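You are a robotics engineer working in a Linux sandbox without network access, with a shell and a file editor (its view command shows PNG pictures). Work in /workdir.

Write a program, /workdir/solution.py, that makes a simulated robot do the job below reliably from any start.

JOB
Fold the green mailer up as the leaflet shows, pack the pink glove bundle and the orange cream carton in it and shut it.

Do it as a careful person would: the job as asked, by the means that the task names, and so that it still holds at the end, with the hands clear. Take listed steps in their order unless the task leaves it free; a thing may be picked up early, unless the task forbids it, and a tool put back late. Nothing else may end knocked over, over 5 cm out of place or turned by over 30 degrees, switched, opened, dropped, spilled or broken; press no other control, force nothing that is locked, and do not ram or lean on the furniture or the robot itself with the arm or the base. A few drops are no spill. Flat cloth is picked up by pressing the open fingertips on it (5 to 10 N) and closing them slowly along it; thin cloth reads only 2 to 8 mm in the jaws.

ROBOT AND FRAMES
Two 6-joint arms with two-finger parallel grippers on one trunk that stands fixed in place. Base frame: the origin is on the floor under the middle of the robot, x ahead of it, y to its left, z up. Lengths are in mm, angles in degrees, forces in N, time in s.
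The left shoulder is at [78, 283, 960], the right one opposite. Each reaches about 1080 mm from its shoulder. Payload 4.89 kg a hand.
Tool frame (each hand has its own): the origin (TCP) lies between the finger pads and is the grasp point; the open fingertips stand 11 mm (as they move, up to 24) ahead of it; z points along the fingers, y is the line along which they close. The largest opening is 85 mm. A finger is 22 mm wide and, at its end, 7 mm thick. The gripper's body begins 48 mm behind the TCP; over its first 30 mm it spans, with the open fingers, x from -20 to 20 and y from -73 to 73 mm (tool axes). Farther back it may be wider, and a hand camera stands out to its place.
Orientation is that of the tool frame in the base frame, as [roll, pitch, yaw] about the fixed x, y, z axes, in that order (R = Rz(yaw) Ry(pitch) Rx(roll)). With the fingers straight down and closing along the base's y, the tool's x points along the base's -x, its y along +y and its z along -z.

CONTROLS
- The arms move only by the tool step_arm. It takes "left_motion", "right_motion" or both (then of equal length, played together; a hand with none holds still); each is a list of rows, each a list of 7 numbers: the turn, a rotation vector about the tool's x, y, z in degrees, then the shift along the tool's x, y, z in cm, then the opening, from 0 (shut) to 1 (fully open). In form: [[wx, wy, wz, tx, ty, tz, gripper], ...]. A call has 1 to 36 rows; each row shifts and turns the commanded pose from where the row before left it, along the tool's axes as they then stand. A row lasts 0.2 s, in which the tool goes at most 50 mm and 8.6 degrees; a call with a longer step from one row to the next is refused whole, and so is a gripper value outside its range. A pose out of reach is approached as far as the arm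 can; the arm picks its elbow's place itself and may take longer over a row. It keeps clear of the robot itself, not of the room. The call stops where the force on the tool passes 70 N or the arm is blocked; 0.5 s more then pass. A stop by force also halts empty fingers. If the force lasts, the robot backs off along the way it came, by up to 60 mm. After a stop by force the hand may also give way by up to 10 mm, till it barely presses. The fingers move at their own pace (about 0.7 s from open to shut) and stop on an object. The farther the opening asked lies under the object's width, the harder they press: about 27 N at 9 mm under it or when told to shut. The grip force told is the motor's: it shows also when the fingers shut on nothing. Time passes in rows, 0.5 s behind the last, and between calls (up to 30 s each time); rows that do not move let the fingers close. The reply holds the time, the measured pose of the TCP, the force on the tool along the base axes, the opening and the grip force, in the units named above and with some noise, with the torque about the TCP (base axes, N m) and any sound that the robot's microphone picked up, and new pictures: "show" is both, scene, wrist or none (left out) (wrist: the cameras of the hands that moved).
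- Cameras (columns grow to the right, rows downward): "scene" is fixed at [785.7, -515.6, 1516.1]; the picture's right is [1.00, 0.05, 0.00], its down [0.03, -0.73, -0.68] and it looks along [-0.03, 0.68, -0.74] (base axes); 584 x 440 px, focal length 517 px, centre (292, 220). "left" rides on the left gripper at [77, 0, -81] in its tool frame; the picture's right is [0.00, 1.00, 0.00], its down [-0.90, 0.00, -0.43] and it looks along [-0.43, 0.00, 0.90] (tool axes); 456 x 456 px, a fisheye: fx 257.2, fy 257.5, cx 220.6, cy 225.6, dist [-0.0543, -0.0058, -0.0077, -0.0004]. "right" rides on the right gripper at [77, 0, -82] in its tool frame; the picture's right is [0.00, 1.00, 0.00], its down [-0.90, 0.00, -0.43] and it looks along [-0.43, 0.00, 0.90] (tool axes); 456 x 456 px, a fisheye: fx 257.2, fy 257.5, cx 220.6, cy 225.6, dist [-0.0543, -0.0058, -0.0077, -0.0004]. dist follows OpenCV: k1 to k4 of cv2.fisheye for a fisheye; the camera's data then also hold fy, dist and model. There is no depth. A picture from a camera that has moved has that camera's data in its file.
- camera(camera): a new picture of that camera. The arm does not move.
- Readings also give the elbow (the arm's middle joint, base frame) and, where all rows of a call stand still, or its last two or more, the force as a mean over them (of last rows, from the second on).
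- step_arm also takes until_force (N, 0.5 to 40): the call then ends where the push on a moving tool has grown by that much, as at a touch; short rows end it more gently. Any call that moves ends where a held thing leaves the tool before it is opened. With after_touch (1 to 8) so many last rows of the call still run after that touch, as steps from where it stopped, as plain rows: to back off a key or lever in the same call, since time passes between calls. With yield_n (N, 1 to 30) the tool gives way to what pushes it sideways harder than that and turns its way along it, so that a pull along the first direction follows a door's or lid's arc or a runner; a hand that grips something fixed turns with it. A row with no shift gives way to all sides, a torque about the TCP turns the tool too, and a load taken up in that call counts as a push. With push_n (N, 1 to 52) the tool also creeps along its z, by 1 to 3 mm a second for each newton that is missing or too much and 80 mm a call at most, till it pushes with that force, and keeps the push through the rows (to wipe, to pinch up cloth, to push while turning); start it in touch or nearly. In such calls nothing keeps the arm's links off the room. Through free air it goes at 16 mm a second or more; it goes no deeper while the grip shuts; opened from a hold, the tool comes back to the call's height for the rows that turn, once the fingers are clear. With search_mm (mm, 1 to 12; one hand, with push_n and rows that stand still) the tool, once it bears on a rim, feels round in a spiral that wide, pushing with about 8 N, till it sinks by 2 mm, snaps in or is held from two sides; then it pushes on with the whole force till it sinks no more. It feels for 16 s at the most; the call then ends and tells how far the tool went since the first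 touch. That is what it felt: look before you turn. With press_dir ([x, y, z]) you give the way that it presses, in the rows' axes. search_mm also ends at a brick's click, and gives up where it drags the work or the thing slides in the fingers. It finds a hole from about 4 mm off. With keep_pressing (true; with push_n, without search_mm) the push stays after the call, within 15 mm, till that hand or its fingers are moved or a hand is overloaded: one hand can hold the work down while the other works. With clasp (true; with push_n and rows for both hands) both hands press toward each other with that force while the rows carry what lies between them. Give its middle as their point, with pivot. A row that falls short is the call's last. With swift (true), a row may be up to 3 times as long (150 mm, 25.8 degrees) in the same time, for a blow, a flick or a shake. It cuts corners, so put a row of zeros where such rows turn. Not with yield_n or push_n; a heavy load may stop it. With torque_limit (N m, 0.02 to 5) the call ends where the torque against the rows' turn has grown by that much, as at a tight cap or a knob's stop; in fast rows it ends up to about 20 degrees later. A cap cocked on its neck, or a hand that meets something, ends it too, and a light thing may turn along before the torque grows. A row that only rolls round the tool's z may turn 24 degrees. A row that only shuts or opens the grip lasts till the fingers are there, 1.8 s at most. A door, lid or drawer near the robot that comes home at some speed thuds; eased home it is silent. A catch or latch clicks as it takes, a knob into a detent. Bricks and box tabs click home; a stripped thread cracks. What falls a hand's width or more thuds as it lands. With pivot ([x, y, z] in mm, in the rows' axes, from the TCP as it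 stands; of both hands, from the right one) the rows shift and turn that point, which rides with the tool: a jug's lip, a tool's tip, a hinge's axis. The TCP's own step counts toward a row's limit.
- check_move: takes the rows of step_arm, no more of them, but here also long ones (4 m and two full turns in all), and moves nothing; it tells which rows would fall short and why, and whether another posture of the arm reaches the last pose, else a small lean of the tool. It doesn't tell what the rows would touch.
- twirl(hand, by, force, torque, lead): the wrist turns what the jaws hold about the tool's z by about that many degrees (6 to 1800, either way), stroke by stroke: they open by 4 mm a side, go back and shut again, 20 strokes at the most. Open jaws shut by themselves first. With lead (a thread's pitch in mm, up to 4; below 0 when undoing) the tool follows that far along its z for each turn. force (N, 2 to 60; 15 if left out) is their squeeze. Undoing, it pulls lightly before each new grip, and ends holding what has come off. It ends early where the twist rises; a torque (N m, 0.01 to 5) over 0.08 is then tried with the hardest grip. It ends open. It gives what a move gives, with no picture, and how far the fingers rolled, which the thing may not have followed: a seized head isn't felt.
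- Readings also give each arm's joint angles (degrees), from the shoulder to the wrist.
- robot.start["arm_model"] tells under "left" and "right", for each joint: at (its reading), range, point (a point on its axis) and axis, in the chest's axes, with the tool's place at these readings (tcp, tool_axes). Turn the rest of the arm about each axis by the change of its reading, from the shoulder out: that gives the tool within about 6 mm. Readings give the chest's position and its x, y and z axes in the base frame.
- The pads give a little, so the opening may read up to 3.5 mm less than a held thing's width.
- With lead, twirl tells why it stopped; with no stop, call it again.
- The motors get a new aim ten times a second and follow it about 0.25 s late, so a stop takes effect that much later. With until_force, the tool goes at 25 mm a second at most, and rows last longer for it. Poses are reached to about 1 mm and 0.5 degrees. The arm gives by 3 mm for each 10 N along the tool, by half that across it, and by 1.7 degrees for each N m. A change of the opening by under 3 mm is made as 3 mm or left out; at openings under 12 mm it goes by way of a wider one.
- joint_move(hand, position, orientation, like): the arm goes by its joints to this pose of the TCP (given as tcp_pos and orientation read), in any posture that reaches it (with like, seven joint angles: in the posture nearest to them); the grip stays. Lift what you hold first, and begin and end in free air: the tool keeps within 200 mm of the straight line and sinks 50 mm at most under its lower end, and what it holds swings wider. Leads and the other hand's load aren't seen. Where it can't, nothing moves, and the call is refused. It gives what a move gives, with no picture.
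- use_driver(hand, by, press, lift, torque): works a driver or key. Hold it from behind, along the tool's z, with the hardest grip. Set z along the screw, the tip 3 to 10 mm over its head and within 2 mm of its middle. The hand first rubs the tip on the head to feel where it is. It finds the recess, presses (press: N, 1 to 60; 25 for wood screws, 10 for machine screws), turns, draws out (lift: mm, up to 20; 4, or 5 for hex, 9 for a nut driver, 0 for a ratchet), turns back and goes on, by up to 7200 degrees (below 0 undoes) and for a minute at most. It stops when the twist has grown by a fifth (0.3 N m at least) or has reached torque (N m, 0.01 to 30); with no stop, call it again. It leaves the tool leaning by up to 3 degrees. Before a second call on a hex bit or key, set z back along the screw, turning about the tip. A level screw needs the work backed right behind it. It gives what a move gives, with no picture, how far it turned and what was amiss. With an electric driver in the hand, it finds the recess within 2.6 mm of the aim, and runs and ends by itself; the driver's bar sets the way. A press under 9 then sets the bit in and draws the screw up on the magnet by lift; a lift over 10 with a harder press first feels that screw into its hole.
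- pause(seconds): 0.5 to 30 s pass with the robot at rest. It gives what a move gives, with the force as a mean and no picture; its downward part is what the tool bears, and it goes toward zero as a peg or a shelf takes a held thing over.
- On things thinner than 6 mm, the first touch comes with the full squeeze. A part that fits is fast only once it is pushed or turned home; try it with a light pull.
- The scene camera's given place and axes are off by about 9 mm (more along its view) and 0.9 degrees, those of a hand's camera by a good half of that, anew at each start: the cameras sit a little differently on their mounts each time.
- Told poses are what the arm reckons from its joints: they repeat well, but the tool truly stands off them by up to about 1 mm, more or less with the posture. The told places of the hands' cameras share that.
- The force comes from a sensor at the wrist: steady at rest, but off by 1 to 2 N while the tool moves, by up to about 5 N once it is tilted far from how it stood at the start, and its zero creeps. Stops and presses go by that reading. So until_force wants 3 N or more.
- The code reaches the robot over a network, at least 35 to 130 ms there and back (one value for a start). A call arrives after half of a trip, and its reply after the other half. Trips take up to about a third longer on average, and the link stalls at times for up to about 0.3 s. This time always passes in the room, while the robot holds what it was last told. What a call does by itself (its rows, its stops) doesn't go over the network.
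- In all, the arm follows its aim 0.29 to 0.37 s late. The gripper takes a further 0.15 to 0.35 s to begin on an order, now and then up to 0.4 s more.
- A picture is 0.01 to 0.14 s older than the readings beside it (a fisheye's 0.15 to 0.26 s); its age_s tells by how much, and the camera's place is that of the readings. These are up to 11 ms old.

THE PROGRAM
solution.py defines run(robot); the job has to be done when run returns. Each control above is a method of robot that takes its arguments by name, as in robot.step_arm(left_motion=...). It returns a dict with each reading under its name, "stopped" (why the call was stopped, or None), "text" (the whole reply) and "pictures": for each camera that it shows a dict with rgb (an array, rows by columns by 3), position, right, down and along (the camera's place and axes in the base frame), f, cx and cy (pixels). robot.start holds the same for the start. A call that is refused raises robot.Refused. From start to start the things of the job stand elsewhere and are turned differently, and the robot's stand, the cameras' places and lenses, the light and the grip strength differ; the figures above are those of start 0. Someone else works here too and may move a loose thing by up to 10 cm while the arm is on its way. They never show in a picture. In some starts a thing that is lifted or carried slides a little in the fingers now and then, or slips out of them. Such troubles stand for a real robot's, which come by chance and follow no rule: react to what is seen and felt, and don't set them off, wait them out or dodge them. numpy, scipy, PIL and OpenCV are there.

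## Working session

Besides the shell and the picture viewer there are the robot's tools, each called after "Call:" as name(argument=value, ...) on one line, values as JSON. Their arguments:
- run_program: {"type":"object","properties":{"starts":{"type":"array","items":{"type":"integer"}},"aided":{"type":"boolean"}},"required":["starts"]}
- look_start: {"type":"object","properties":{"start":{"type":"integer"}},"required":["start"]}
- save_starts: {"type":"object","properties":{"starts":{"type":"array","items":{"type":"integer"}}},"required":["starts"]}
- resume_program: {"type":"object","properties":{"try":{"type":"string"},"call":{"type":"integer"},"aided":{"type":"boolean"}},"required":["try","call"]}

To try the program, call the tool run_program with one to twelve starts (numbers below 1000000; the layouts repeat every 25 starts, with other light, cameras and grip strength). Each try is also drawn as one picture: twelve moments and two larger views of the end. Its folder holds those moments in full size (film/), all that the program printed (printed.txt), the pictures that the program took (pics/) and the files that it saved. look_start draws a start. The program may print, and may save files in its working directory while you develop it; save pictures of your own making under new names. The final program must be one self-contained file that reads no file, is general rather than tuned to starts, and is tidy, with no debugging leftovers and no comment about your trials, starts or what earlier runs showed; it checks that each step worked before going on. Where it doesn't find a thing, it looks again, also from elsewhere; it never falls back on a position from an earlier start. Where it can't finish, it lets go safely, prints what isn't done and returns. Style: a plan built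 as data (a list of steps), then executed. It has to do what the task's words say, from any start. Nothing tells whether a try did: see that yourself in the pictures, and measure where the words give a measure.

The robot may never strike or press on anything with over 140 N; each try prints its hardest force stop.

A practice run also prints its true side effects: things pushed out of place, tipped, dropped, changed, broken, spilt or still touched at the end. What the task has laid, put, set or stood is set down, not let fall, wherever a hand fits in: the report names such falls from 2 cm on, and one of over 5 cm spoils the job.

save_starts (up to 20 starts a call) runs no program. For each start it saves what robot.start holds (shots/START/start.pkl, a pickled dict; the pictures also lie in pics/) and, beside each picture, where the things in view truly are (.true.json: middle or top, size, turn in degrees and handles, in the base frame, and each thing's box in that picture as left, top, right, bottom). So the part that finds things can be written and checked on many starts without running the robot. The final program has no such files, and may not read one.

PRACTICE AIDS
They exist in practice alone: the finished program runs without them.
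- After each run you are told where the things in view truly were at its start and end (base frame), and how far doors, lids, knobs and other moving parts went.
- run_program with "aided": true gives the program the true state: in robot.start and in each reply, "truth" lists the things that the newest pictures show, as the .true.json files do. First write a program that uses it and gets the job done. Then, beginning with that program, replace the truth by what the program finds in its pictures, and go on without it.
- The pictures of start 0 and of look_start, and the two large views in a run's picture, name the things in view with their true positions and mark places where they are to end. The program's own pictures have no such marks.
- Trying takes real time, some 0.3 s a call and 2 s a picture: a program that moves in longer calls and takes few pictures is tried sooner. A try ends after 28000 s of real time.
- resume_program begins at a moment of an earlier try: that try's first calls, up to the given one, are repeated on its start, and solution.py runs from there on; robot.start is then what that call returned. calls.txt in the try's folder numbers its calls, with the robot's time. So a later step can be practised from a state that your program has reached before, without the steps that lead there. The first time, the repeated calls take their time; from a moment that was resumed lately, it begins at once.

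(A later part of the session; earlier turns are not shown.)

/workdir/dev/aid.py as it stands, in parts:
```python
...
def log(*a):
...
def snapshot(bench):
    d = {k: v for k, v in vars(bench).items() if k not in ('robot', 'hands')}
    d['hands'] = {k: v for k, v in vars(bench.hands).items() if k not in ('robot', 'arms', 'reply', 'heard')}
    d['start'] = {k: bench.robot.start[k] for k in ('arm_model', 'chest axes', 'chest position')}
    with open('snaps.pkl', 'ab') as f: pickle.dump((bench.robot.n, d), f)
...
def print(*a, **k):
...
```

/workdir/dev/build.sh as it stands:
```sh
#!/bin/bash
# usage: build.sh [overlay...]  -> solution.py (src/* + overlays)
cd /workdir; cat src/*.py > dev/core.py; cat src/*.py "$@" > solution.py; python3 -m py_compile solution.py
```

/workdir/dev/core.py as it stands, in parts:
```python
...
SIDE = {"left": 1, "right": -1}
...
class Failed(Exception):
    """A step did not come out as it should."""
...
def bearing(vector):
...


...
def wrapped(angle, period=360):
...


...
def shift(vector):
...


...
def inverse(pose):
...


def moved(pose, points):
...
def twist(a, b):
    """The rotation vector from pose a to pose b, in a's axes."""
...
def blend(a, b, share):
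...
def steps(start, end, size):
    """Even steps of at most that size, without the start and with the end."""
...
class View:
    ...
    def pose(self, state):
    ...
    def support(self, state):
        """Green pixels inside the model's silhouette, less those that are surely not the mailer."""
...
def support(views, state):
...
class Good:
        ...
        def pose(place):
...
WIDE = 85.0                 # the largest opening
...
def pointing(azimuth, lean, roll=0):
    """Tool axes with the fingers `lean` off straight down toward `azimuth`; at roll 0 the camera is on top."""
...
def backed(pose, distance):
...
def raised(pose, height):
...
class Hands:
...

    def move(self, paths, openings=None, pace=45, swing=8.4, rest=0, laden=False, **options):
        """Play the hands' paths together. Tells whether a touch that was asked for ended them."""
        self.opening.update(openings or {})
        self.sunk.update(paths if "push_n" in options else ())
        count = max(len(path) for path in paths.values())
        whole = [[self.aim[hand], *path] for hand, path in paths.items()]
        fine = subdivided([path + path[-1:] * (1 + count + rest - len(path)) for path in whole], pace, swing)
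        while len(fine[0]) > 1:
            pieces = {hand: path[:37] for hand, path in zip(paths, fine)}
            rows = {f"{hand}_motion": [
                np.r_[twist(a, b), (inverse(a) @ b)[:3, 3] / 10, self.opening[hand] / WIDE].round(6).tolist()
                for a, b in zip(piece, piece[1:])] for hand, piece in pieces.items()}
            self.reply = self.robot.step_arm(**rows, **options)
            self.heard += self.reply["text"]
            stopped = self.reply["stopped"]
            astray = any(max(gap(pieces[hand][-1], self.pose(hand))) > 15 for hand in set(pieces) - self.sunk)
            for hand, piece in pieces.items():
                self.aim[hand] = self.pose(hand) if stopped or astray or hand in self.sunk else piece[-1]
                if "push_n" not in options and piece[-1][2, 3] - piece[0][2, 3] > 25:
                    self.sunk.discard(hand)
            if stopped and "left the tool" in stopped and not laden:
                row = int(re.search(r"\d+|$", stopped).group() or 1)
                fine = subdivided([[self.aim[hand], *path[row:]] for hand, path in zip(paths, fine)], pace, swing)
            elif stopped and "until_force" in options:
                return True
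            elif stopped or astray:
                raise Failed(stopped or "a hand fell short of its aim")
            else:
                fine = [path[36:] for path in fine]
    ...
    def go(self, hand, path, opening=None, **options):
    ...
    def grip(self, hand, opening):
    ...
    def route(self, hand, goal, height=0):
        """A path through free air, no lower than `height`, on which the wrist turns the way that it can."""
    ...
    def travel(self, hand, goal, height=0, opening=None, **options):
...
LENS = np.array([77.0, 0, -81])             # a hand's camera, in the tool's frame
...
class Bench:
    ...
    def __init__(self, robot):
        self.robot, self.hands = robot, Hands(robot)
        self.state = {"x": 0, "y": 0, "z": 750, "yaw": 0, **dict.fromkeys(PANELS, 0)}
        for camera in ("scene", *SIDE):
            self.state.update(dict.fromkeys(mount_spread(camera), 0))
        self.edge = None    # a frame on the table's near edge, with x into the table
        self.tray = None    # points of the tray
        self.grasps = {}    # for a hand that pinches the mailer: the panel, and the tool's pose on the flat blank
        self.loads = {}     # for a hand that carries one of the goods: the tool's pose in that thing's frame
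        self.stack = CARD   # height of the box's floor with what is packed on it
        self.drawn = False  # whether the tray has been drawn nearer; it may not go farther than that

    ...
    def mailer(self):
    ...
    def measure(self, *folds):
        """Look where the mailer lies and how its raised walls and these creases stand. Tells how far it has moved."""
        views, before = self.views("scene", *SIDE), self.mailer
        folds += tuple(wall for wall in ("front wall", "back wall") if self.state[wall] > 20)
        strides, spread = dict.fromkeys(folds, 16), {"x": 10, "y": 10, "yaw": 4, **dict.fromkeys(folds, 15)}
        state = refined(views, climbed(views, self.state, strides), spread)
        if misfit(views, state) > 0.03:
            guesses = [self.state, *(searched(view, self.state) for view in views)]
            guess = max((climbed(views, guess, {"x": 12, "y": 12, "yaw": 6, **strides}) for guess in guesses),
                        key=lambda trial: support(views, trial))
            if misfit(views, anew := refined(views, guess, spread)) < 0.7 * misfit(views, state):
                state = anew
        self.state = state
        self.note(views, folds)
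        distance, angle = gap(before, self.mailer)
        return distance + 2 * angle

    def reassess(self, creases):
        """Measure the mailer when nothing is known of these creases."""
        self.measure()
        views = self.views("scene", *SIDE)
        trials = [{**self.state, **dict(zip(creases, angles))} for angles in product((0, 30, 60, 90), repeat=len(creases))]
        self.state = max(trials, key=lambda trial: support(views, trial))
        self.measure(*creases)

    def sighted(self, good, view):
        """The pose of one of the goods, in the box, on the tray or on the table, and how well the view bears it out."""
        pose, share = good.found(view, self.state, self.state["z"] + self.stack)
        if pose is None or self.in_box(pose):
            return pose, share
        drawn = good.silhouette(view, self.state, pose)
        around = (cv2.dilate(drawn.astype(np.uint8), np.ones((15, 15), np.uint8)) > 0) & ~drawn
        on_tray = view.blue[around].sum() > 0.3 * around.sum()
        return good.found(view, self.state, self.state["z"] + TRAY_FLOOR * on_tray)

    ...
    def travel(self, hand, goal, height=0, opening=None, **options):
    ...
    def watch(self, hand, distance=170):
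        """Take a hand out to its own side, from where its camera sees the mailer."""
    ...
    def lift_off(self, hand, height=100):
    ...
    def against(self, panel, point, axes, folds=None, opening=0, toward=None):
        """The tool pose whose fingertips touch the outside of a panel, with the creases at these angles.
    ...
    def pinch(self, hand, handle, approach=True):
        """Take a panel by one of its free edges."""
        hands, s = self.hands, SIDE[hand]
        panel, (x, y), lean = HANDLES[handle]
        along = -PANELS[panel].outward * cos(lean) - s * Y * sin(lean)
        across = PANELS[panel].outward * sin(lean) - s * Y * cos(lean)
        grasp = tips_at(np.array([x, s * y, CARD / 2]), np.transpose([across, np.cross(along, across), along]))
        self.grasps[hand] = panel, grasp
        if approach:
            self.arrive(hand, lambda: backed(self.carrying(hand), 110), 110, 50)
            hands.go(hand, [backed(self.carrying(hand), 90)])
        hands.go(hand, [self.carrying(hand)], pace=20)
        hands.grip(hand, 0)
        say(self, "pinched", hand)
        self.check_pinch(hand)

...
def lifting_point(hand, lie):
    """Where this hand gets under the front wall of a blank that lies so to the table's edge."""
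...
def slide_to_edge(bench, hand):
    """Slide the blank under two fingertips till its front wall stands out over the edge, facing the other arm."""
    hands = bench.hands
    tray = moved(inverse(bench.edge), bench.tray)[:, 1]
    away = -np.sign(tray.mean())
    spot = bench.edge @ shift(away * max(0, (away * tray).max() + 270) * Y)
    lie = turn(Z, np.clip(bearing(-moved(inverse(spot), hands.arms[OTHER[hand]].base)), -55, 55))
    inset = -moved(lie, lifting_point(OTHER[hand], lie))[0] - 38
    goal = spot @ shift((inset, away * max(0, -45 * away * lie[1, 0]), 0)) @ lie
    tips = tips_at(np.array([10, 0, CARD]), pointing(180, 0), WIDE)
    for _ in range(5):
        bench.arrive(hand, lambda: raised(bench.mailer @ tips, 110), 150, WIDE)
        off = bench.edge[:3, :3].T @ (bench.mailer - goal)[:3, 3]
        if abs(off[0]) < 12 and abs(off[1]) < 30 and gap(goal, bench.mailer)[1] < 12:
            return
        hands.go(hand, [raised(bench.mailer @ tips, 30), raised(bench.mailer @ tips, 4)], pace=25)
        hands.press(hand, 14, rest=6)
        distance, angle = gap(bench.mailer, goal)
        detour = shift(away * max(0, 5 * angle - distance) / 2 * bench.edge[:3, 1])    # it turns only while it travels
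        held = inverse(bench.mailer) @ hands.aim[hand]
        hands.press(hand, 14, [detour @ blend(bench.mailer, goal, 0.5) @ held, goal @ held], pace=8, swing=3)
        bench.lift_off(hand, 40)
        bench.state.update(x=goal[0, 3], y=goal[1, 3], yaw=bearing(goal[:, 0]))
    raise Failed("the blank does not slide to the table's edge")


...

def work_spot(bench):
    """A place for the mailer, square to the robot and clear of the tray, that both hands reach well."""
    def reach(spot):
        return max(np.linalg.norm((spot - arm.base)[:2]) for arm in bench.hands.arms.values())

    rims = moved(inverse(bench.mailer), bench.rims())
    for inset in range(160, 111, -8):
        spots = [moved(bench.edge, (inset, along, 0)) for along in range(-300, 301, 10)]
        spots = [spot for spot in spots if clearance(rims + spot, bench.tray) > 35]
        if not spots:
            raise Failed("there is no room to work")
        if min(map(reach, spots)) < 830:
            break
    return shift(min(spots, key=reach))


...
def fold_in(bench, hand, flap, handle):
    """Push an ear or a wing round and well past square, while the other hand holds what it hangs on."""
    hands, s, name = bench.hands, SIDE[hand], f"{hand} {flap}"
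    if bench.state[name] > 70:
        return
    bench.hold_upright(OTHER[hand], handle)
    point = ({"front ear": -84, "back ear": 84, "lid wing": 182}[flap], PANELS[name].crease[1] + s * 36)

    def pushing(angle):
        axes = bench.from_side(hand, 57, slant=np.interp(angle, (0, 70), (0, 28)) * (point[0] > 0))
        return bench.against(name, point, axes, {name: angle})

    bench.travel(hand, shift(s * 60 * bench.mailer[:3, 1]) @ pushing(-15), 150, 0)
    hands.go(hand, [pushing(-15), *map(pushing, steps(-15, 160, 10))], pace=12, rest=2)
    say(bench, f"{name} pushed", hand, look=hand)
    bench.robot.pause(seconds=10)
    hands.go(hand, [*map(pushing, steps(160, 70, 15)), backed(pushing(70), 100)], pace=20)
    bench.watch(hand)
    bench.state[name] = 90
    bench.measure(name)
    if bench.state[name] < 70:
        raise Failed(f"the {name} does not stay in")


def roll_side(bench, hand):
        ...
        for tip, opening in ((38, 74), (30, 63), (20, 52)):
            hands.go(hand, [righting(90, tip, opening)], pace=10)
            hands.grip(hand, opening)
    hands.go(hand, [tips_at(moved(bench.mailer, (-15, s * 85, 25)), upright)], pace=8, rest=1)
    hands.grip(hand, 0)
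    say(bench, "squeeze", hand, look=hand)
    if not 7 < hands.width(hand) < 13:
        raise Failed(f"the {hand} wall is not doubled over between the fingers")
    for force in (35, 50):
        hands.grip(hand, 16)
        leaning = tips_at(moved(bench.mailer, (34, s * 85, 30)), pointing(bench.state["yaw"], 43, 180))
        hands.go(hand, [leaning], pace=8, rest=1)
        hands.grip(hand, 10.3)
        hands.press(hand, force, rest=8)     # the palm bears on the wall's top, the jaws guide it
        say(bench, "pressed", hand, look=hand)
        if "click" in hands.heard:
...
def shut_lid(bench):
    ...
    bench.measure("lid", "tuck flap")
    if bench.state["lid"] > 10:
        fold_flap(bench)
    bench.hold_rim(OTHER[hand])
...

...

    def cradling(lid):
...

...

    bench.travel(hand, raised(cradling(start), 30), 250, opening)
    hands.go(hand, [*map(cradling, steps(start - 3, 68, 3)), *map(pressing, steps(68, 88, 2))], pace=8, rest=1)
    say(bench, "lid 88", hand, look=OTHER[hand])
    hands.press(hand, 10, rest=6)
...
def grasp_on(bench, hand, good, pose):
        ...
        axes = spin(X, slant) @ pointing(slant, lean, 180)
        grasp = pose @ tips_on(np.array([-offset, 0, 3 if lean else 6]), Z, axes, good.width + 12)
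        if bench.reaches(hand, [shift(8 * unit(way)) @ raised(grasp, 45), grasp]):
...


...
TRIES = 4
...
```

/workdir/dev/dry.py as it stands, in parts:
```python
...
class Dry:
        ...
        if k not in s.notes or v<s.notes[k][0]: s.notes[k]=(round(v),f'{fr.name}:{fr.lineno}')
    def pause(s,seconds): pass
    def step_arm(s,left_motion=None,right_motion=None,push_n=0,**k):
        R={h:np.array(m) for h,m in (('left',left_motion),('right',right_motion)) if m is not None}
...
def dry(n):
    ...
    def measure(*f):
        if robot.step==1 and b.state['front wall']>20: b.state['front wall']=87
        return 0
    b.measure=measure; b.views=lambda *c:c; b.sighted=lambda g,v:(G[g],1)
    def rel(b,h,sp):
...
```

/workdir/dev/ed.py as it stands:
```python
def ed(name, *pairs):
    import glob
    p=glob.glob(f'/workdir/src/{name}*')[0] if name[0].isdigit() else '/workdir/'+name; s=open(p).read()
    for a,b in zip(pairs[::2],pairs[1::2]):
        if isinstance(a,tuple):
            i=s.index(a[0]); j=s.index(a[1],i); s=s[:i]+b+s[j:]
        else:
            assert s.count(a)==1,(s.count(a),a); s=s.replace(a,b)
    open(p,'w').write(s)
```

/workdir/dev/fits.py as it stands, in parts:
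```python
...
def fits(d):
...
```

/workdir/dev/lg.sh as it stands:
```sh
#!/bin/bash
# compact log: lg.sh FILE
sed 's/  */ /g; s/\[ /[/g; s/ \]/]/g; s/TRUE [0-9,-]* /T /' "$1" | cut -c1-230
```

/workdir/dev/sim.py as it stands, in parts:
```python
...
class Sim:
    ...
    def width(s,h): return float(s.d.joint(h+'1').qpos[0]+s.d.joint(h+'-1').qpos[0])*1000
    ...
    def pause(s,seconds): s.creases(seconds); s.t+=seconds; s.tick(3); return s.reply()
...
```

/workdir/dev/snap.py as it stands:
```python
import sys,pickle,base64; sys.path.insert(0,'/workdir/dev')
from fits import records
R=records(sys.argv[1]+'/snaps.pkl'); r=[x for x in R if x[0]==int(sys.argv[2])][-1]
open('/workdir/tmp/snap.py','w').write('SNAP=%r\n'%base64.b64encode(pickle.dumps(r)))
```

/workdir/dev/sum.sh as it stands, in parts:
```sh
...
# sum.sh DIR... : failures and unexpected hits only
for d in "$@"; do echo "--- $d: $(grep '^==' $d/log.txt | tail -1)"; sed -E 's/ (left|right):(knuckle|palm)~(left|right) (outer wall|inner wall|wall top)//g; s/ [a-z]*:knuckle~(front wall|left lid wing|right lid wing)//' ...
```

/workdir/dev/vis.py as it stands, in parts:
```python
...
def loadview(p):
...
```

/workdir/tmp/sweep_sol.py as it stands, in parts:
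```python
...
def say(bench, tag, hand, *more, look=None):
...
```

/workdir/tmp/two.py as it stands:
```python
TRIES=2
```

```bash
cd /workdir
cat dev/fits.py dev/pic.py; dev/lg.sh runs/027_start4/log.txt | grep -E "down|gripped|close look|lid 88|pressed|nudg" | cut -c1-150 | tail -22; python3 dev/mont.py tmp/m.png 2 1 - runs/027_start22/film/0[67]_*.png; ls runs/027_start22/film
```

```text
# usage: fits.py RUNDIR [call numbers...] -> tmp/a.png overlay of the program's fits
import sys,glob,pickle; sys.path.insert(0,'/workdir/dev')
from vis import *
def records(p):
    out=[]
    with open(p,'rb') as f:
        while True:
            try: out.append(pickle.load(f))
            except EOFError: return out
def fits(d):
    P=[(p,np.array(json.load(open(p[:-4]+'.json'))['position'])) for p in sorted(glob.glob(d+'/pics/*.png'))]
    out=[]
    for n,cams,st in records(d+'/fits.pkl'):
        hand=[(c,[p for p,pos in P if p.endswith(c+'.png') and np.linalg.norm(pos-T[:3,3])<.06][-1]) for c,T in cams if c!='scene']
        num=lambda p:int(p.split('/')[-1].split('_')[0])
        sc=[p for p,_ in P if p.endswith('scene.png')]
        sc=min(sc,key=lambda p:abs(num(p)-(num(hand[0][1])-1 if cams[0][0]=='scene' else num(hand[-1][1])+2)))
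        out.append((n,[sc]+[p for c,p in hand],st))
    return out
if __name__=='__main__':
    ims=[]
    for n,ps,st in fits(sys.argv[1]):
        if len(sys.argv)>2 and str(n) not in sys.argv[2:]: continue
        for p in ps:
            v=loadview(p); k=1.5 if v.camera=='scene' else 1.15; im=overlay(v,st,k)
            if v.camera=='scene':
                u,w=(v.project(st,mailer_frame(st)[:3,3]+40*Z)*k).astype(int); u=np.clip(u,262,im.shape[1]-262); w=np.clip(w,262,im.shape[0]-262); im=im[w-262:w+262,u-262:u+262]
            im=im[:524,:524].copy(); cv2.putText(im,f'{n} '+p.split('/')[-1],(4,14),0,.45,(255,255,255)); ims.append(im)
    ims+=[ims[0]*0]*(-len(ims)%3)
    Image.fromarray(np.vstack([np.hstack(ims[i:i+3]) for i in range(0,len(ims),3)])).save('/workdir/tmp/a.png')
import sys,glob,re
# pic.py RUN CALL... -> picture files of these camera calls
def pic(run,call):
    calls=[l.split() for l in open(run+'/calls.txt') if l[0].isdigit()]; cams=[int(c[0]) for c in calls if c[-1]=='camera']
    F=sorted(glob.glob(run+'/pics/*.png'),key=lambda f:int(f.split('/')[-1].split('_')[0])); F=[f for f in F if '/000_' not in f]
    return F[cams.index(call)-len(cams)]
if __name__=='__main__': print(*[pic(sys.argv[1],int(c)) for c in sys.argv[2:]])
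[209] pressed l p[16.3 85.8 39.1] e[0. 0. 0.] F[-2.2 -0.6 35.] w10.4 oF[0.7 0.4 0.3] T y-2 t1 bw=86 fw=76 lbe=90 lfe=-35 liw=86 llw=4 low=90 lwt=95 rb
[284] pressed r p[15.1 -85.3 39.4] e[0. 0. 0.] F[-4. -4. 35.6] w11.2 oF[1.8 0.8 1.2] T y-2 t1 bw=89 fw=76 rfe=-40
[364] nudging r p[340. -338.3 31.5] e[0. 0. 0.] F[-1.7 -0.7 8.7] w0.0 oF[1.8 0.7 0.] [-0.9 -1.7 1.] p(985,-108,743 y-63 t0) o(1049,-232,743 y-63 t0) T
[366] nudged r p[301.9 -351. 31.5] e[0. 0. 0.] F[4.6 0. 9.5] w0.0 oF[1.7 0.9 0.2] [-39.6 -12.7 1.] p(947,-119,743 y-63 t0) o(1011,-244,743 y-63 t0) T 
[370] close look 0.90 r p[291.3 -241.1 75.5] e[0. 0.3 -0.2] F[-1. 1.4 -1.8] w76.0 oF[1. 0.9 -0.7] [951.2 -126.8 732.4] [-61.4 -9.8 -78.3] p(947,-119,7
[373] close look 0.93 r p[303.7 -254.6 75.5] e[1. 0.4 -0.2] F[0.1 0.6 -1.8] w76.0 oF[1. 1.4 -1.1] [950.2 -124.6 732.4] [-61.4 -9.8 -78.3] p(947,-119,7
[376] gripped r p[301.8 -253. 30.9] e[0.3 -0.1 0.2] F[-0.7 0.5 -1.1] w53.6 oF[0.8 1.2 -0.9] 17.5 
[381] down r p[112.1 -238.8 26.4] e[0. 0. 0.] F[0.8 -0.3 1.1] w53.6 oF[0.7 0.8 -0.5] -0.2862916400238191 p(763,-53,739 y46 t0) o(1011,-244,743 y-63 t0
[393] close look 0.92 r p[130.4 -213.9 69.] e[-0.3 0.3 -0.1] F[0. -0.6 0.3] w77.2 oF[1.2 0.5 -0.3] [762.7 -53.4 728.4] [0. 0. -100.] p(763,-53,739 y46
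[396] gripped r p[126.7 -217.7 24.3] e[-0.2 -0.1 0.2] F[-0.1 0.2 0.7] w52.0 oF[1.6 0.5 0.] 18.6 
[405] down r p[-1.5 -0.2 32.1] e[0. 0. 0.] F[0.1 -0.1 0.4] w52.0 oF[0.8 0.6 -0.5] 5.349674871316665 p(642,170,743 y88 t1) o(1011,-244,743 y-63 t0) T y
[425] close look 0.97 r p[357.7 -365.2 77.7] e[-0.4 -1.7 0.3] F[-0.9 0.8 -1.3] w64.0 oF[0.6 1. 0.2] [1011.4 -245.6 732.4] [-61.4 -9.8 -78.3] p(645,170
[428] close look 0.98 r p[362. -372.7 76.7] e[-0.1 -1.8 -0.7] F[-0.1 0.3 -1.5] w64.0 oF[0.8 0.3 -0.3] [1011.3 -247.3 732.4] [-61.4 -9.8 -78.3] p(645,1
[432] gripped r p[361.9 -373.8 32.4] e[-0.4 -1.3 0.] F[0.7 -0.4 1.8] w40.0 oF[0.8 0.7 0.2] 13.3 
[437] down r p[106.4 -243.8 29.4] e[0. 0. 0.] F[1.9 -0. 1.] w38.8 oF[1.4 0.4 -0.2] 1.0230558905549287 p(645,170,743 y88 t1) o(763,-53,740 y49 t3) T y-
[449] close look 0.97 r p[123. -216.9 71.2] e[-0.1 0.7 -0.5] F[-0.1 -0. 0.2] w64.4 oF[1.6 0.6 -0.1] [763.6 -53.6 728.4] [0. 0. -100.] p(645,170,743 y8
[453] gripped r p[121.9 -217.6 26.9] e[-0.5 0.8 0.2] F[-0. 0.1 0.8] w38.8 oF[1.5 1. -0.2] 11.0 
[462] down r p[1.5 1.2 56.1] e[0. 0. 0.] F[-0.2 0.2 0.1] w38.8 oF[1.4 0.8 -0.2] 8.657574085755755 p(645,170,743 y88 t1) o(649,170,762 y88 t1) T y-2 t1
[485] lid 88 l p[-43.7 -1.4 91.2] e[-0.1 -1.4 -0.2] F[0.6 -1.4 1.9] w38.0 oF[0.8 -2.6 19.3] p(644,169,743 y88 t1) o(649,170,761 y88 t1) T y-2 t1 fw=76
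[487] pressed l p[-42.2 -1. 87.2] e[0. 0. 0.] F[0.3 -0.3 8.2] w38.4 oF[1. -2.6 19.4] p(644,169,743 y88 t1) o(649,170,761 y88 t1) T y-2 t1 fw=77 llw=90
00_0s.png
01_14s.png
02_27s.png
03_41s.png
04_56s.png
05_62s.png
06_86s.png
07_95s.png
08_99s.png
09_126s.png
10_135s.png
11_136s.png
```

View /workdir/runs/027_start22/film.png

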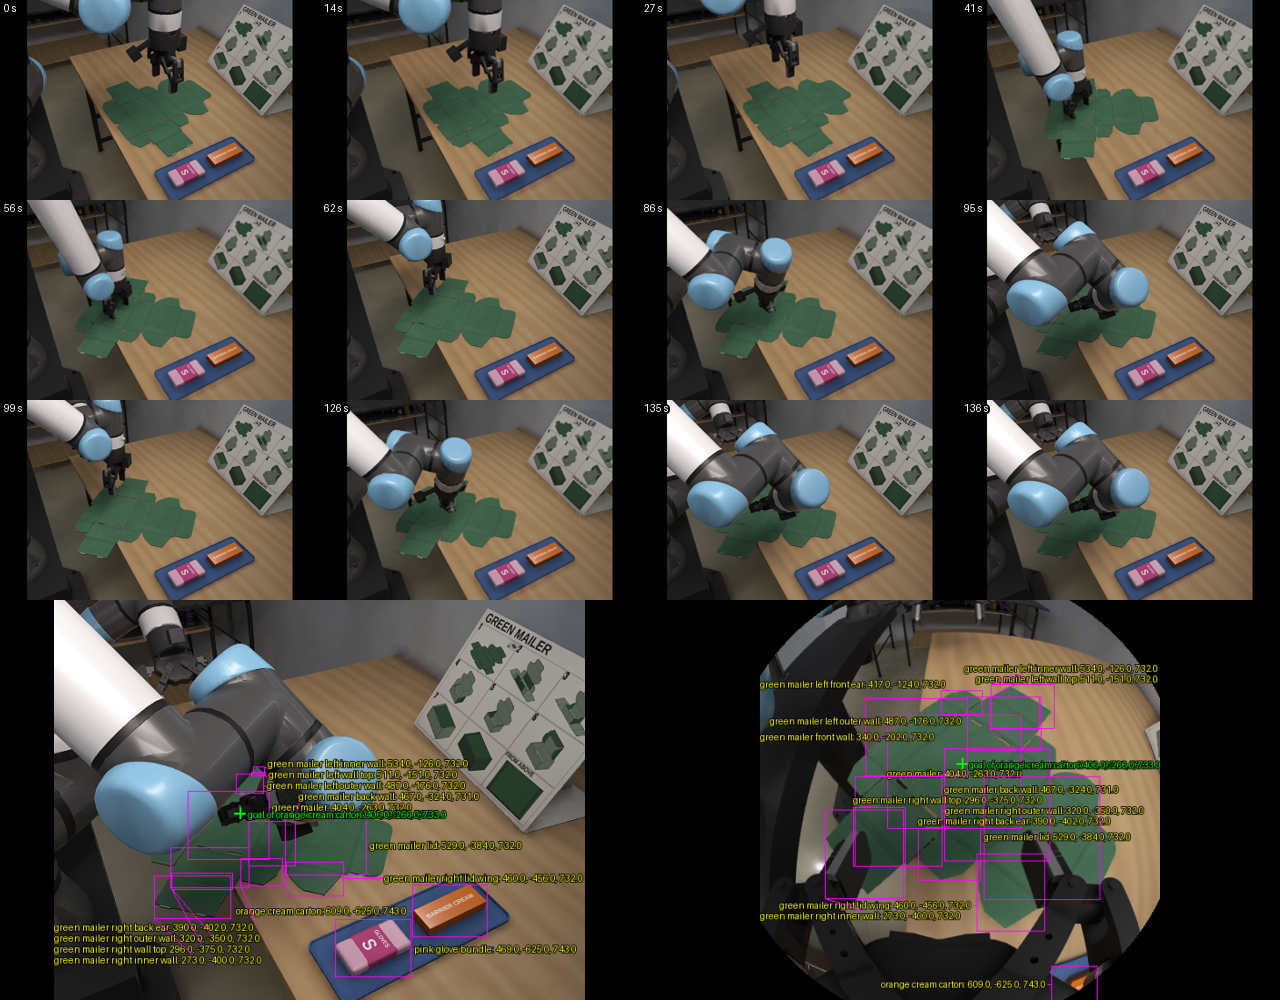

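```bash
cd /workdir && python3 dev/snap.py runs/027_start22 16 && cat > tmp/x.py <<'EOF'
def probe(bench):
    hands=bench.hands; hand='left'; s=1
    for h in SIDE: hands.aim[h]=hands.pose(h)
    bench.state.update(x=402.9,y=-261.8,yaw=-44)
    lie = inverse(bench.edge) @ bench.mailer; point = lifting_point(hand, lie)
    way = wrapped(bearing(moved(bench.mailer, point) - hands.arms[hand].base) - bench.state["yaw"])
    log('way',way,point,moved(lie,point))
    first=True
    for az,lean,roll,back in ((-35,40,-90,38),(-35,40,-90,25),(-35,40,0,38),(-35,40,90,38),(-45,40,-90,38),(-45,40,0,38),(-35,25,-90,38),(-35,25,0,38),(-55,40,0,38)):
        axes = pointing(bench.state["yaw"] + az, lean, roll)
        under=raised(bench.against("front wall", point[:2], axes, {"front wall": 0}),-32)
        goal=shift(-back * bench.mailer[:3, 0]) @ under
        path=hands.route(hand,goal,830)
        if path is None: log(az,lean,roll,'no route'); continue
        P=[hands.aim[hand],*path[:-1],*[blend(path[-2],goal,k/4) for k in (1,2,3,4)],under]
        rows=[np.r_[twist(a, b), (inverse(a) @ b)[:3, 3] / 10, 0].round(6).tolist() for a,b in zip(P,P[1:])]
        r=bench.robot.check_move(left_motion=rows)
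        log(az,lean,roll,back,len(rows),goal[:3,3],'lens',moved(goal,LENS),r['text'][:600 if first else 260]); first=False
PLAN=[('probe',probe,(),[])]; TRIES=1
EOF
dev/build.sh dev/aid.py tmp/snap.py tmp/x.py
```

```text
(no output)
```

Call:
resume_program(try="027_start22", call=52)

```text
start 22: the program ran to its end; ended at 70 s after 9 calls; force stops 0; side effects: mailer is still touched; picture: runs/028_start22/film.png
truly, at the start (base frame, mm): green mailer middle [484.0, -318.0, 731.0], turned -84.0 degrees; pink glove bundle middle [469.0, -625.0, 743.0], turned -90.0 degrees; green mailer inside top [488.0, -317.0, 733.0], turned -84.0 degrees; orange cream carton middle [609.0, -625.0, 743.0], turned -90.0 degrees; green mailer right wall top middle [501.0, -472.0, 731.0], turned to 0.0 degrees (shut 90.0, open 0.0); green mailer right inner wall middle [505.0, -506.0, 731.0], turned to 0.0 degrees (shut 90.0, open 0.0); green mailer right outer wall middle [497.0, -437.0, 731.0], turned to -0.0 degrees (shut 90.0, open 0.0); green mailer right front ear middle [410.0, -437.0, 731.0], turned to -0.0 degrees (shut 90.0, open 0.0); green mailer left inner wall middle [463.0, -130.0, 731.0], turned to 0.0 degrees (shut 90.0, open 0.0); green mailer left wall top middle [467.0, -164.0, 731.0], turned to 0.0 degrees (shut 90.0, open 0.0); green mailer right back ear middle [582.0, -417.0, 731.0], turned to 0.0 degrees (shut 90.0, open 0.0); green mailer left outer wall middle [470.0, -198.0, 731.0], turned to -0.0 degrees (shut 90.0, open 0.0); small blue tray middle [539.0, -625.0, 734.0], turned -90.0 degrees; green mailer left back ear middle [558.0, -199.0, 731.0], turned to 0.0 degrees (shut 90.0, open 0.0); green mailer front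 wall middle [397.0, -328.0, 731.0], turned to 0.0 degrees (shut 90.0, open 0.0); green mailer left front ear middle [385.0, -218.0, 731.0], turned to -0.0 degrees (shut 90.0, open 0.0)
truly, at the end (base frame, mm): green mailer middle [403.0, -262.0, 731.0], turned -134.0 degrees; pink glove bundle middle [469.0, -625.0, 743.0], turned -90.0 degrees; green mailer inside top [406.0, -264.0, 733.0], turned -134.0 degrees; orange cream carton middle [609.0, -625.0, 743.0], turned -90.0 degrees; green mailer back wall middle [466.0, -323.0, 732.0], turned to 0.0 degrees (shut 90.0, open 0.0); green mailer right outer wall middle [320.0, -348.0, 731.0], turned to 0.0 degrees (shut 90.0, open 0.0); green mailer right back ear middle [389.0, -401.0, 732.0], turned to 0.1 degrees (shut 90.0, open 0.0); green mailer right wall top middle [295.0, -373.0, 732.0], turned to 0.0 degrees (shut 90.0, open 0.0); green mailer front wall middle [340.0, -201.0, 732.0], turned to 0.1 degrees (shut 90.0, open 0.0); green mailer right front ear middle [264.0, -281.0, 732.0], turned to 0.0 degrees (shut 90.0, open 0.0); green mailer right inner wall middle [272.0, -398.0, 732.0], turned to 0.0 degrees (shut 90.0, open 0.0); green mailer lid middle [528.0, -383.0, 732.0], turned to -0.0 degrees (shut 90.0, open 0.0); green mailer right lid wing middle [459.0, -455.0, 732.0], turned to 0.0 degrees (shut 90.0, open 0.0); green mailer left back ear middle [541.0, -242.0, 732.0], turned to 0.0 degrees (shut 90.0, open 0.0); green mailer left outer wall middle [486.0, -175.0, 732.0], turned to 0.0 degrees (shut 90.0, open 0.0); green mailer left front ear middle [417.0, -122.0, 732.0], turned to 0.1 degrees (shut 90.0, open 0.0)
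truly, parts that move: green mailer right wall top turns from 90 (shut) to 0 (open) degrees: 0 at the start, 0 to 0 on the way, 0 at the end; green mailer right inner wall turns from 90 (shut) to 0 (open) degrees: 0 at the start, 0 to 0 on the way, 0 at the end; green mailer right outer wall turns from 90 (shut) to 0 (open) degrees: -0 at the start, -0 to -0 on the way, 0 at the end; green mailer right front ear turns from 90 (shut) to 0 (open) degrees: -0 at the start, -0 to -0 on the way, 0 at the end; green mailer left inner wall turns from 90 (shut) to 0 (open) degrees: 0 at the start, 0 to 0 on the way, -0 at the end; green mailer left wall top turns from 90 (shut) to 0 (open) degrees: 0 at the start, 0 to 0 on the way, 0 at the end; green mailer right back ear turns from 90 (shut) to 0 (open) degrees: 0 at the start, 0 to 0.1 on the way, 0.1 at the end; green mailer left outer wall turns from 90 (shut) to 0 (open) degrees: -0 at the start, -0 to -0 on the way, 0 at the end
The mailer is folded, packed and shut.
```

```bash
cd /workdir && cat runs/028*/log.txt | cut -c1-700
```

```text
way -25.895492392470715 [-108.  -45.    0.] [-43.1  97.7   0. ]
-35 40 -90 38 7 [ 263.6 -177.5  711. ] lens [ 329.3 -111.7  773.1] left hand would fall short: row 6, 7 (row 6: the arm would meet the robot's body; short by 20.0 mm and 0.0 degrees; another posture of the arm reaches the last pose)
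-35 40 -90 25 7 [ 273.  -186.5  711. ] lens [ 338.6 -120.7  773.1] left hand would fall short: row 6 (row 6: the arm would meet the robot's body; short by 15.0 mm and 0.0 degrees; another posture of the arm reaches the last pose)
-35 40 0 38 7 [ 263.6 -177.5  708.8] lens [ 265.  -184.3  820.3] left hand would fall short: row 6, 7 (row 6: the arm would meet the robot's body; short by 21.0 mm and 0.0 degrees; another posture of the arm reaches the last pose)
-35 40 90 38 7 [ 263.6 -177.5  711. ] lens [ 178.1 -141.   773.1] left hand would fall short: row 6 (row 6: the arm would meet the robot's body; short by 27.0 mm and 0.0 degrees; another posture of the arm reaches the last pose)
-45 40 -90 38 7 [ 266.3 -177.2  711. ] lens [ 342.4 -123.8  773.1] every row is in reach
-45 40 0 38 7 [ 266.3 -177.2  708.8] lens [ 266.5 -184.1  820.3] every row is in reach
-35 25 -90 38 7 [ 264.7 -182.7  716.1] lens [ 333.7 -134.4  789.5] every row is in reach
-35 25 0 38 7 [ 264.7 -182.7  714.6] lens [ 271.4 -217.6  820.5] every row is in reach
-55 40 0 38 7 [ 269.1 -177.4  708.8] lens [ 268.  -184.2  820.3] every row is in reach
== [25] t=0 #0 probe
>> The mailer is folded, packed and shut.
```

```bash
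cd /workdir && dev/build.sh dev/aid.py && cat > tmp/t.py <<'EOF'
import sys; sys.path.insert(0,'dev')
from fits import *
import re
for run in ('027_start4','027_start17','026_start4'):
    F={n:(ps,st) for n,ps,st in fits('runs/'+run)}
    for l in open(f'runs/{run}/log.txt'):
        m=re.match(r'== \[(\d+)\].*fold in the (.*)',l)
        if not m: continue
        n,name=int(m[1]),m[2]; ps,st=F[n]; V=[loadview(p) for p in ps]
        base=[v.support({**st,name:90}) for v in V]
        print(run,n,name,' | '.join(f"{a}:"+','.join(f'{v.support({**st,name:a})-b:.0f}' for v,b in zip(V,base)) for a in (-25,0,25,50,70,110)))
EOF
python3 tmp/t.py
```

```text
027_start4 124 right back ear -25:-12,-336,-1061 | 0:0,-13,-712 | 25:0,0,-90 | 50:0,0,0 | 70:0,0,0 | 110:0,0,0
027_start4 147 left front ear -25:109,747,546 | 0:-35,14,-46 | 25:-87,19,0 | 50:-67,0,1 | 70:-34,0,1 | 110:23,0,0
027_start4 170 right front ear -25:358,827,858 | 0:181,-5,118 | 25:45,-0,64 | 50:0,0,0 | 70:0,0,0 | 110:0,0,0
027_start4 193 left back ear -25:-96,-1077,-438 | 0:0,-825,-3 | 25:0,-169,0 | 50:0,0,0 | 70:0,0,0 | 110:0,0,0
027_start4 299 right lid wing -25:0,-2938,-4087 | 0:0,-2340,-2798 | 25:0,-2280,-553 | 50:0,-1339,0 | 70:0,-602,0 | 110:0,-319,0
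027_start4 322 left lid wing -25:-464,-4053,-3363 | 0:-225,-3168,-2077 | 25:0,-1299,-2183 | 50:0,0,-1702 | 70:0,0,-879 | 110:0,0,-711
027_start17 106 right back ear -25:-52,-409,-831 | 0:0,0,-620 | 25:0,0,-63 | 50:0,0,0 | 70:0,0,0 | 110:0,0,0
027_start17 129 left front ear -25:-79,-813,-938 | 0:-139,-441,-29 | 25:-123,-2,0 | 50:-62,0,0 | 70:-30,0,0 | 110:12,0,0
027_start17 152 right front ear -25:-89,-233,-411 | 0:-76,-10,-277 | 25:-43,-0,-51 | 50:-16,0,0 | 70:0,0,0 | 110:0,0,0
027_start17 175 left back ear -25:-98,-1060,-416 | 0:0,-788,-3 | 25:0,-158,0 | 50:0,0,0 | 70:0,0,0 | 110:0,0,0
027_start17 281 right lid wing -25:0,-3002,-3520 | 0:0,-2480,-2326 | 25:0,-2201,-293 | 50:0,-1322,0 | 70:0,-610,0 | 110:0,-254,0
027_start17 304 left lid wing -25:-509,-3820,-3081 | 0:-339,-2928,-1878 | 25:-123,-1162,-1962 | 50:0,0,-1585 | 70:0,0,-915 | 110:0,0,-602
026_start4 98 right back ear -25:-14,-379,-1038 | 0:0,0,-682 | 25:0,0,-84 | 50:0,0,0 | 70:0,0,0 | 110:0,0,0
026_start4 121 left front ear -25:-91,-760,-1086 | 0:-37,-360,-47 | 25:-74,-3,-8 | 50:-53,0,-3 | 70:-28,0,0 | 110:12,0,0
026_start4 144 right front ear -25:-369,-398,-781 | 0:-270,-5,-580 | 25:-62,-0,-64 | 50:0,0,0 | 70:0,0,0 | 110:0,0,0
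026_start4 167 left back ear -25:-99,-1085,-442 | 0:0,-751,-4 | 25:0,-136,0 | 50:0,0,0 | 70:0,0,0 | 110:0,0,0
```

```bash
cd /workdir && PYTHONPATH=dev python3 - <<'EOF'
from ed import ed
ed('40',
'''    def move(self, paths,''','''    def rows(self, hand, path):
        return {f"{hand}_motion": [
            np.r_[twist(a, b), (inverse(a) @ b)[:3, 3] / 10, self.opening[hand] / WIDE].round(6).tolist()
            for a, b in zip(path, path[1:])]}

    def clears_body(self, hand, path):
        return "fall short" not in self.robot.check_move(**self.rows(hand, [self.aim[hand], *path]))["text"]

    def move(self, paths,''',
('            rows = {f"{hand}_motion": [','            self.reply = self.robot.step_arm'),
'''            rows = {}
            for hand, piece in pieces.items():
                rows.update(self.rows(hand, piece))
''')
ed('50',
('    def reassess','    def sighted'),
'''    def reassess(self, creases):
        """Measure the mailer when these creases may stand anyhow. Those that show in no outline stay as reckoned."""
        self.measure()
        trials = [{**self.state, **dict(zip(creases, angles))}
                  for angles in product(range(-30, 91, 10 * max(1, len(creases))), repeat=len(creases))]
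        best = max(trials, key=lambda trial: support(self.seen, trial))
        if support(self.seen, best) > support(self.seen, self.state) + 200:
            self.state = best
            self.measure(*creases)

''',
'''        self.state = state
        self.note''','''        self.state, self.seen = state, views
        self.note''',
'''        self.edge = None ''','''        self.seen = []      # the views that the state was last fitted to
        self.edge = None ''')
ed('60',
('    way = wrapped(bearing(moved(bench.mailer, point)','def work_spot'),
'''    way = wrapped(bearing(moved(bench.mailer, point) - hands.arms[hand].base) - bench.state["yaw"])

    def pushing(angle):
        return bench.against("front wall", point[:2], axes, {"front wall": angle})

    for slant in np.clip(2 * way, -35, 35) - s * np.arange(0, 25, 6):
        axes = pointing(bench.state["yaw"] + slant, 40, -90 * s)
        under = raised(pushing(start + 8), -32)
        route = hands.route(hand, shift(-38 * bench.mailer[:3, 0]) @ under, bench.state["z"] + 100)
        if route is not None and hands.clears_body(hand, route):
            break
    else:
        raise Failed("no hand gets under the front wall")
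    hands.go(hand, route, 0)
    hands.go(hand, [under, *map(pushing, steps(start, 147, 8))], pace=9, rest=2)
    say(bench, f"front {slant:.0f}", hand, look=hand)
    bench.robot.pause(seconds=30)
    hands.go(hand, [*map(pushing, steps(147, 60, 12))], pace=14)
    hands.go(hand, [raised(backed(hands.aim[hand], 60), 70)])
    bench.lift_off(holder)
    bench.watch(holder)
    bench.measure("front wall", "left front ear", "right front ear")
    if bench.state["front wall"] < 80:
        raise Failed("the front wall does not stand")


''',
'''    if bench.state[name] > 70:
        return
''','',
'''    bench.travel(hand, shift(s * 60 * bench.mailer[:3, 1]) @ pushing(-15), 150, 0)
    hands.go(hand, [pushing(-15), *map(pushing, steps(-15, 160, 10))], pace=12, rest=2)
''','''    start = min(0, bench.state[name]) - 18
    bench.travel(hand, shift(s * 60 * bench.mailer[:3, 1]) @ pushing(start), 150, 0)
    hands.go(hand, [pushing(start), *map(pushing, steps(start, 160, 10))], pace=12, rest=2)
''',
'''    bench.measure(name)
''','''    bench.reassess([name])
''',
('''    hands.grip(hand, 0)
    say(bench, "squeeze"''','    for force in'),
'''    for _ in range(3):
        hands.grip(hand, 0)
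        bench.robot.pause(seconds=2)    # the tabs drag over the floor
        hands.go(hand, [], rest=1)
        say(bench, "squeeze", hand, look=hand)
        if 7 < hands.width(hand) < 13:
            break
        hands.grip(hand, min(WIDE, hands.width(hand) + 6))
    else:
        raise Failed(f"the {hand} wall is not doubled over between the fingers")
''',
'''        bench.robot.pause(seconds=2)    # the tabs drag over the floor
        hands.go(hand, [], rest=1)
''','''        hands.go(hand, [], rest=8)    # the tabs drag over the floor
''',
'''    if bench.state["lid"] > 10:
''','''    if 10 < bench.state["lid"] < 68:
''',
('    bench.travel(hand, raised(cradling(start), 30)','    say(bench, "lid 88"'),
'''    path = [*map(cradling, np.arange(start, 68, 3)), *map(pressing, steps(68, 88, 2))]
    bench.travel(hand, raised(path[0], 30), 250, opening)
    if hands.go(hand, path, pace=8, until_force=30):
        raise Failed("something is in the lid's way")
''',
'max(0, 5 * angle - distance) / 2','max(0, min(300, 7 * angle - distance)) / 2')
ed('70','3 if lean else 6]','3 if lean else 7.5]')
ed('dev/dry.py',"    def pause(s,seconds): pass","    def pause(s,seconds): pass\n    def check_move(s,**k): return {'text':''}","b.measure=measure;","b.measure=measure; b.reassess=lambda c:None;","if robot.step==1 and b.state['front wall']>20:","if robot.step==1 and 'front wall' in f:")
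EOF
grep -n "def pause" dev/sim.py
```

```text
136:    def pause(s,seconds): s.creases(seconds); s.t+=seconds; s.tick(3); return s.reply()
```

```bash
cd /workdir && PYTHONPATH=dev python3 - <<'EOF'
from ed import ed
ed('60','np.arange(start, 68, 3)','np.arange(68, start - 2, -3)[::-1]')
ed('dev/sim.py',"    def pause(s,seconds):","    def check_move(s,**k): return {'text':''}\n    def pause(s,seconds):")
ed('dev/aid.py',"('robot', 'hands')}","('robot', 'hands', 'seen')}")
EOF
cat > dev/key.sh <<'EOF'
#!/bin/bash
# key.sh DIR... : one-glance digest of real runs
for d in "$@"; do python3 - "$d" <<'PY'
import sys,re
L=open(sys.argv[1]+'/log.txt').read().split('\n'); out=[]; last={}
def T(l,*k):
    t=l.split('TRUE')[-1]; return ','.join((re.search(rf' {x}=(-?\d+)',t) or [0,'?'])[1] for x in k)
for l in L:
    if 'TRUE' in l: last.update(dict(re.findall(r' (\w+)=(-?\d+)',l.split('TRUE')[-1])))
    n=(re.search(r'\[(\d+)\]',l) or [0,''])[1]; w=(re.search(r' w(-?[\d.]+)',l) or [0,''])[1]
    if '] front ' in l: out.append('front '+T(l,'fw','lfe'))
    elif l.startswith('==') and '#1 ' in l: out.append(f"rest {last.get('fw')},{last.get('lfe')} (saw {re.search(r'fw=([-0-9.]+)',prev)[1]})")
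    elif '] squeeze' in l: out.append(f'sq{w}:'+T(l,'fw','bw',l.split()[2]+'wt'))
    elif 'heard' in l: out.append(l.split('heard:')[1].strip().replace('click','c'))
    elif '] down' in l: out.append('down %.0f'%float(re.search(r'oF\[.*?\] (\S+)',l)[1]))
    elif '] gripped' in l: out.append(f'grip{l.split()[2]}{w}')
    elif '] nudged' in l: out.append('nudge')
    elif l.startswith('XX') or l.startswith('>> C') or 'Error' in l: out.append('\n  '+re.sub(' +',' ',l)[:150]+'\n  '*l.startswith('>'))
    elif 'stopped' in l and 'as much as' not in l: out.append(f'[{n}]'+('left' if 'left the tool' in l else l[12:110]))
    prev=l
print(sys.argv[1].split('/')[-1],[l for l in L if l.startswith('==')][-1][3:24],'|',' | '.join(out)); print('  last',' '.join(f'{k}={v}' for k,v in last.items() if abs(int(v)-90)>4))
PY
done
EOF
chmod +x dev/key.sh; dev/build.sh dev/aid.py tmp/two.py && python3 dev/dry.py 2>&1 | grep -v "|" ; python3 dev/dry.py 22 10 17; dev/key.sh runs/027_start17
```

```text
22 (496,-18 i160) p:r0 o:r0 | #1lplate=50@raise_front_wall:942 #3llow=814@slip_under:990
10 (496,-4 i160) p:r0 o:r0 | #1lplate=48@raise_front_wall:942 #3llow=814@slip_under:990
17 (663,253 i112) p:r15 (spot 91,85) p:r0 drag o:r38 (spot 85,80) o:r0 | #3llow=814@slip_under:990 #12rlow=801@hold_down:791 #15rlow=801@hold_down:791
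027_start17 [483] t=877 #15 shut  | [24]left | front 139,-8 | front 143,-18 | rest 86,-9 (saw 85.3) | sq20.8:86,86,88 | 
  XX [186] roll_side:1098 [-13.4 84.6 50.6] [ 66.5 -68.1 163.7] | 
  >> Could not roll the left side over: the left wall is not doubled over between the fingers
   | sq9.6:86,85,80 | c, c | sq9.6:87,89,71 | c, c | gripr52.1 | down 1 | gripl52.8 | down 12 | nudge | gripr39.3 | down 1 | gripl39.6 | down 1
  last 
```

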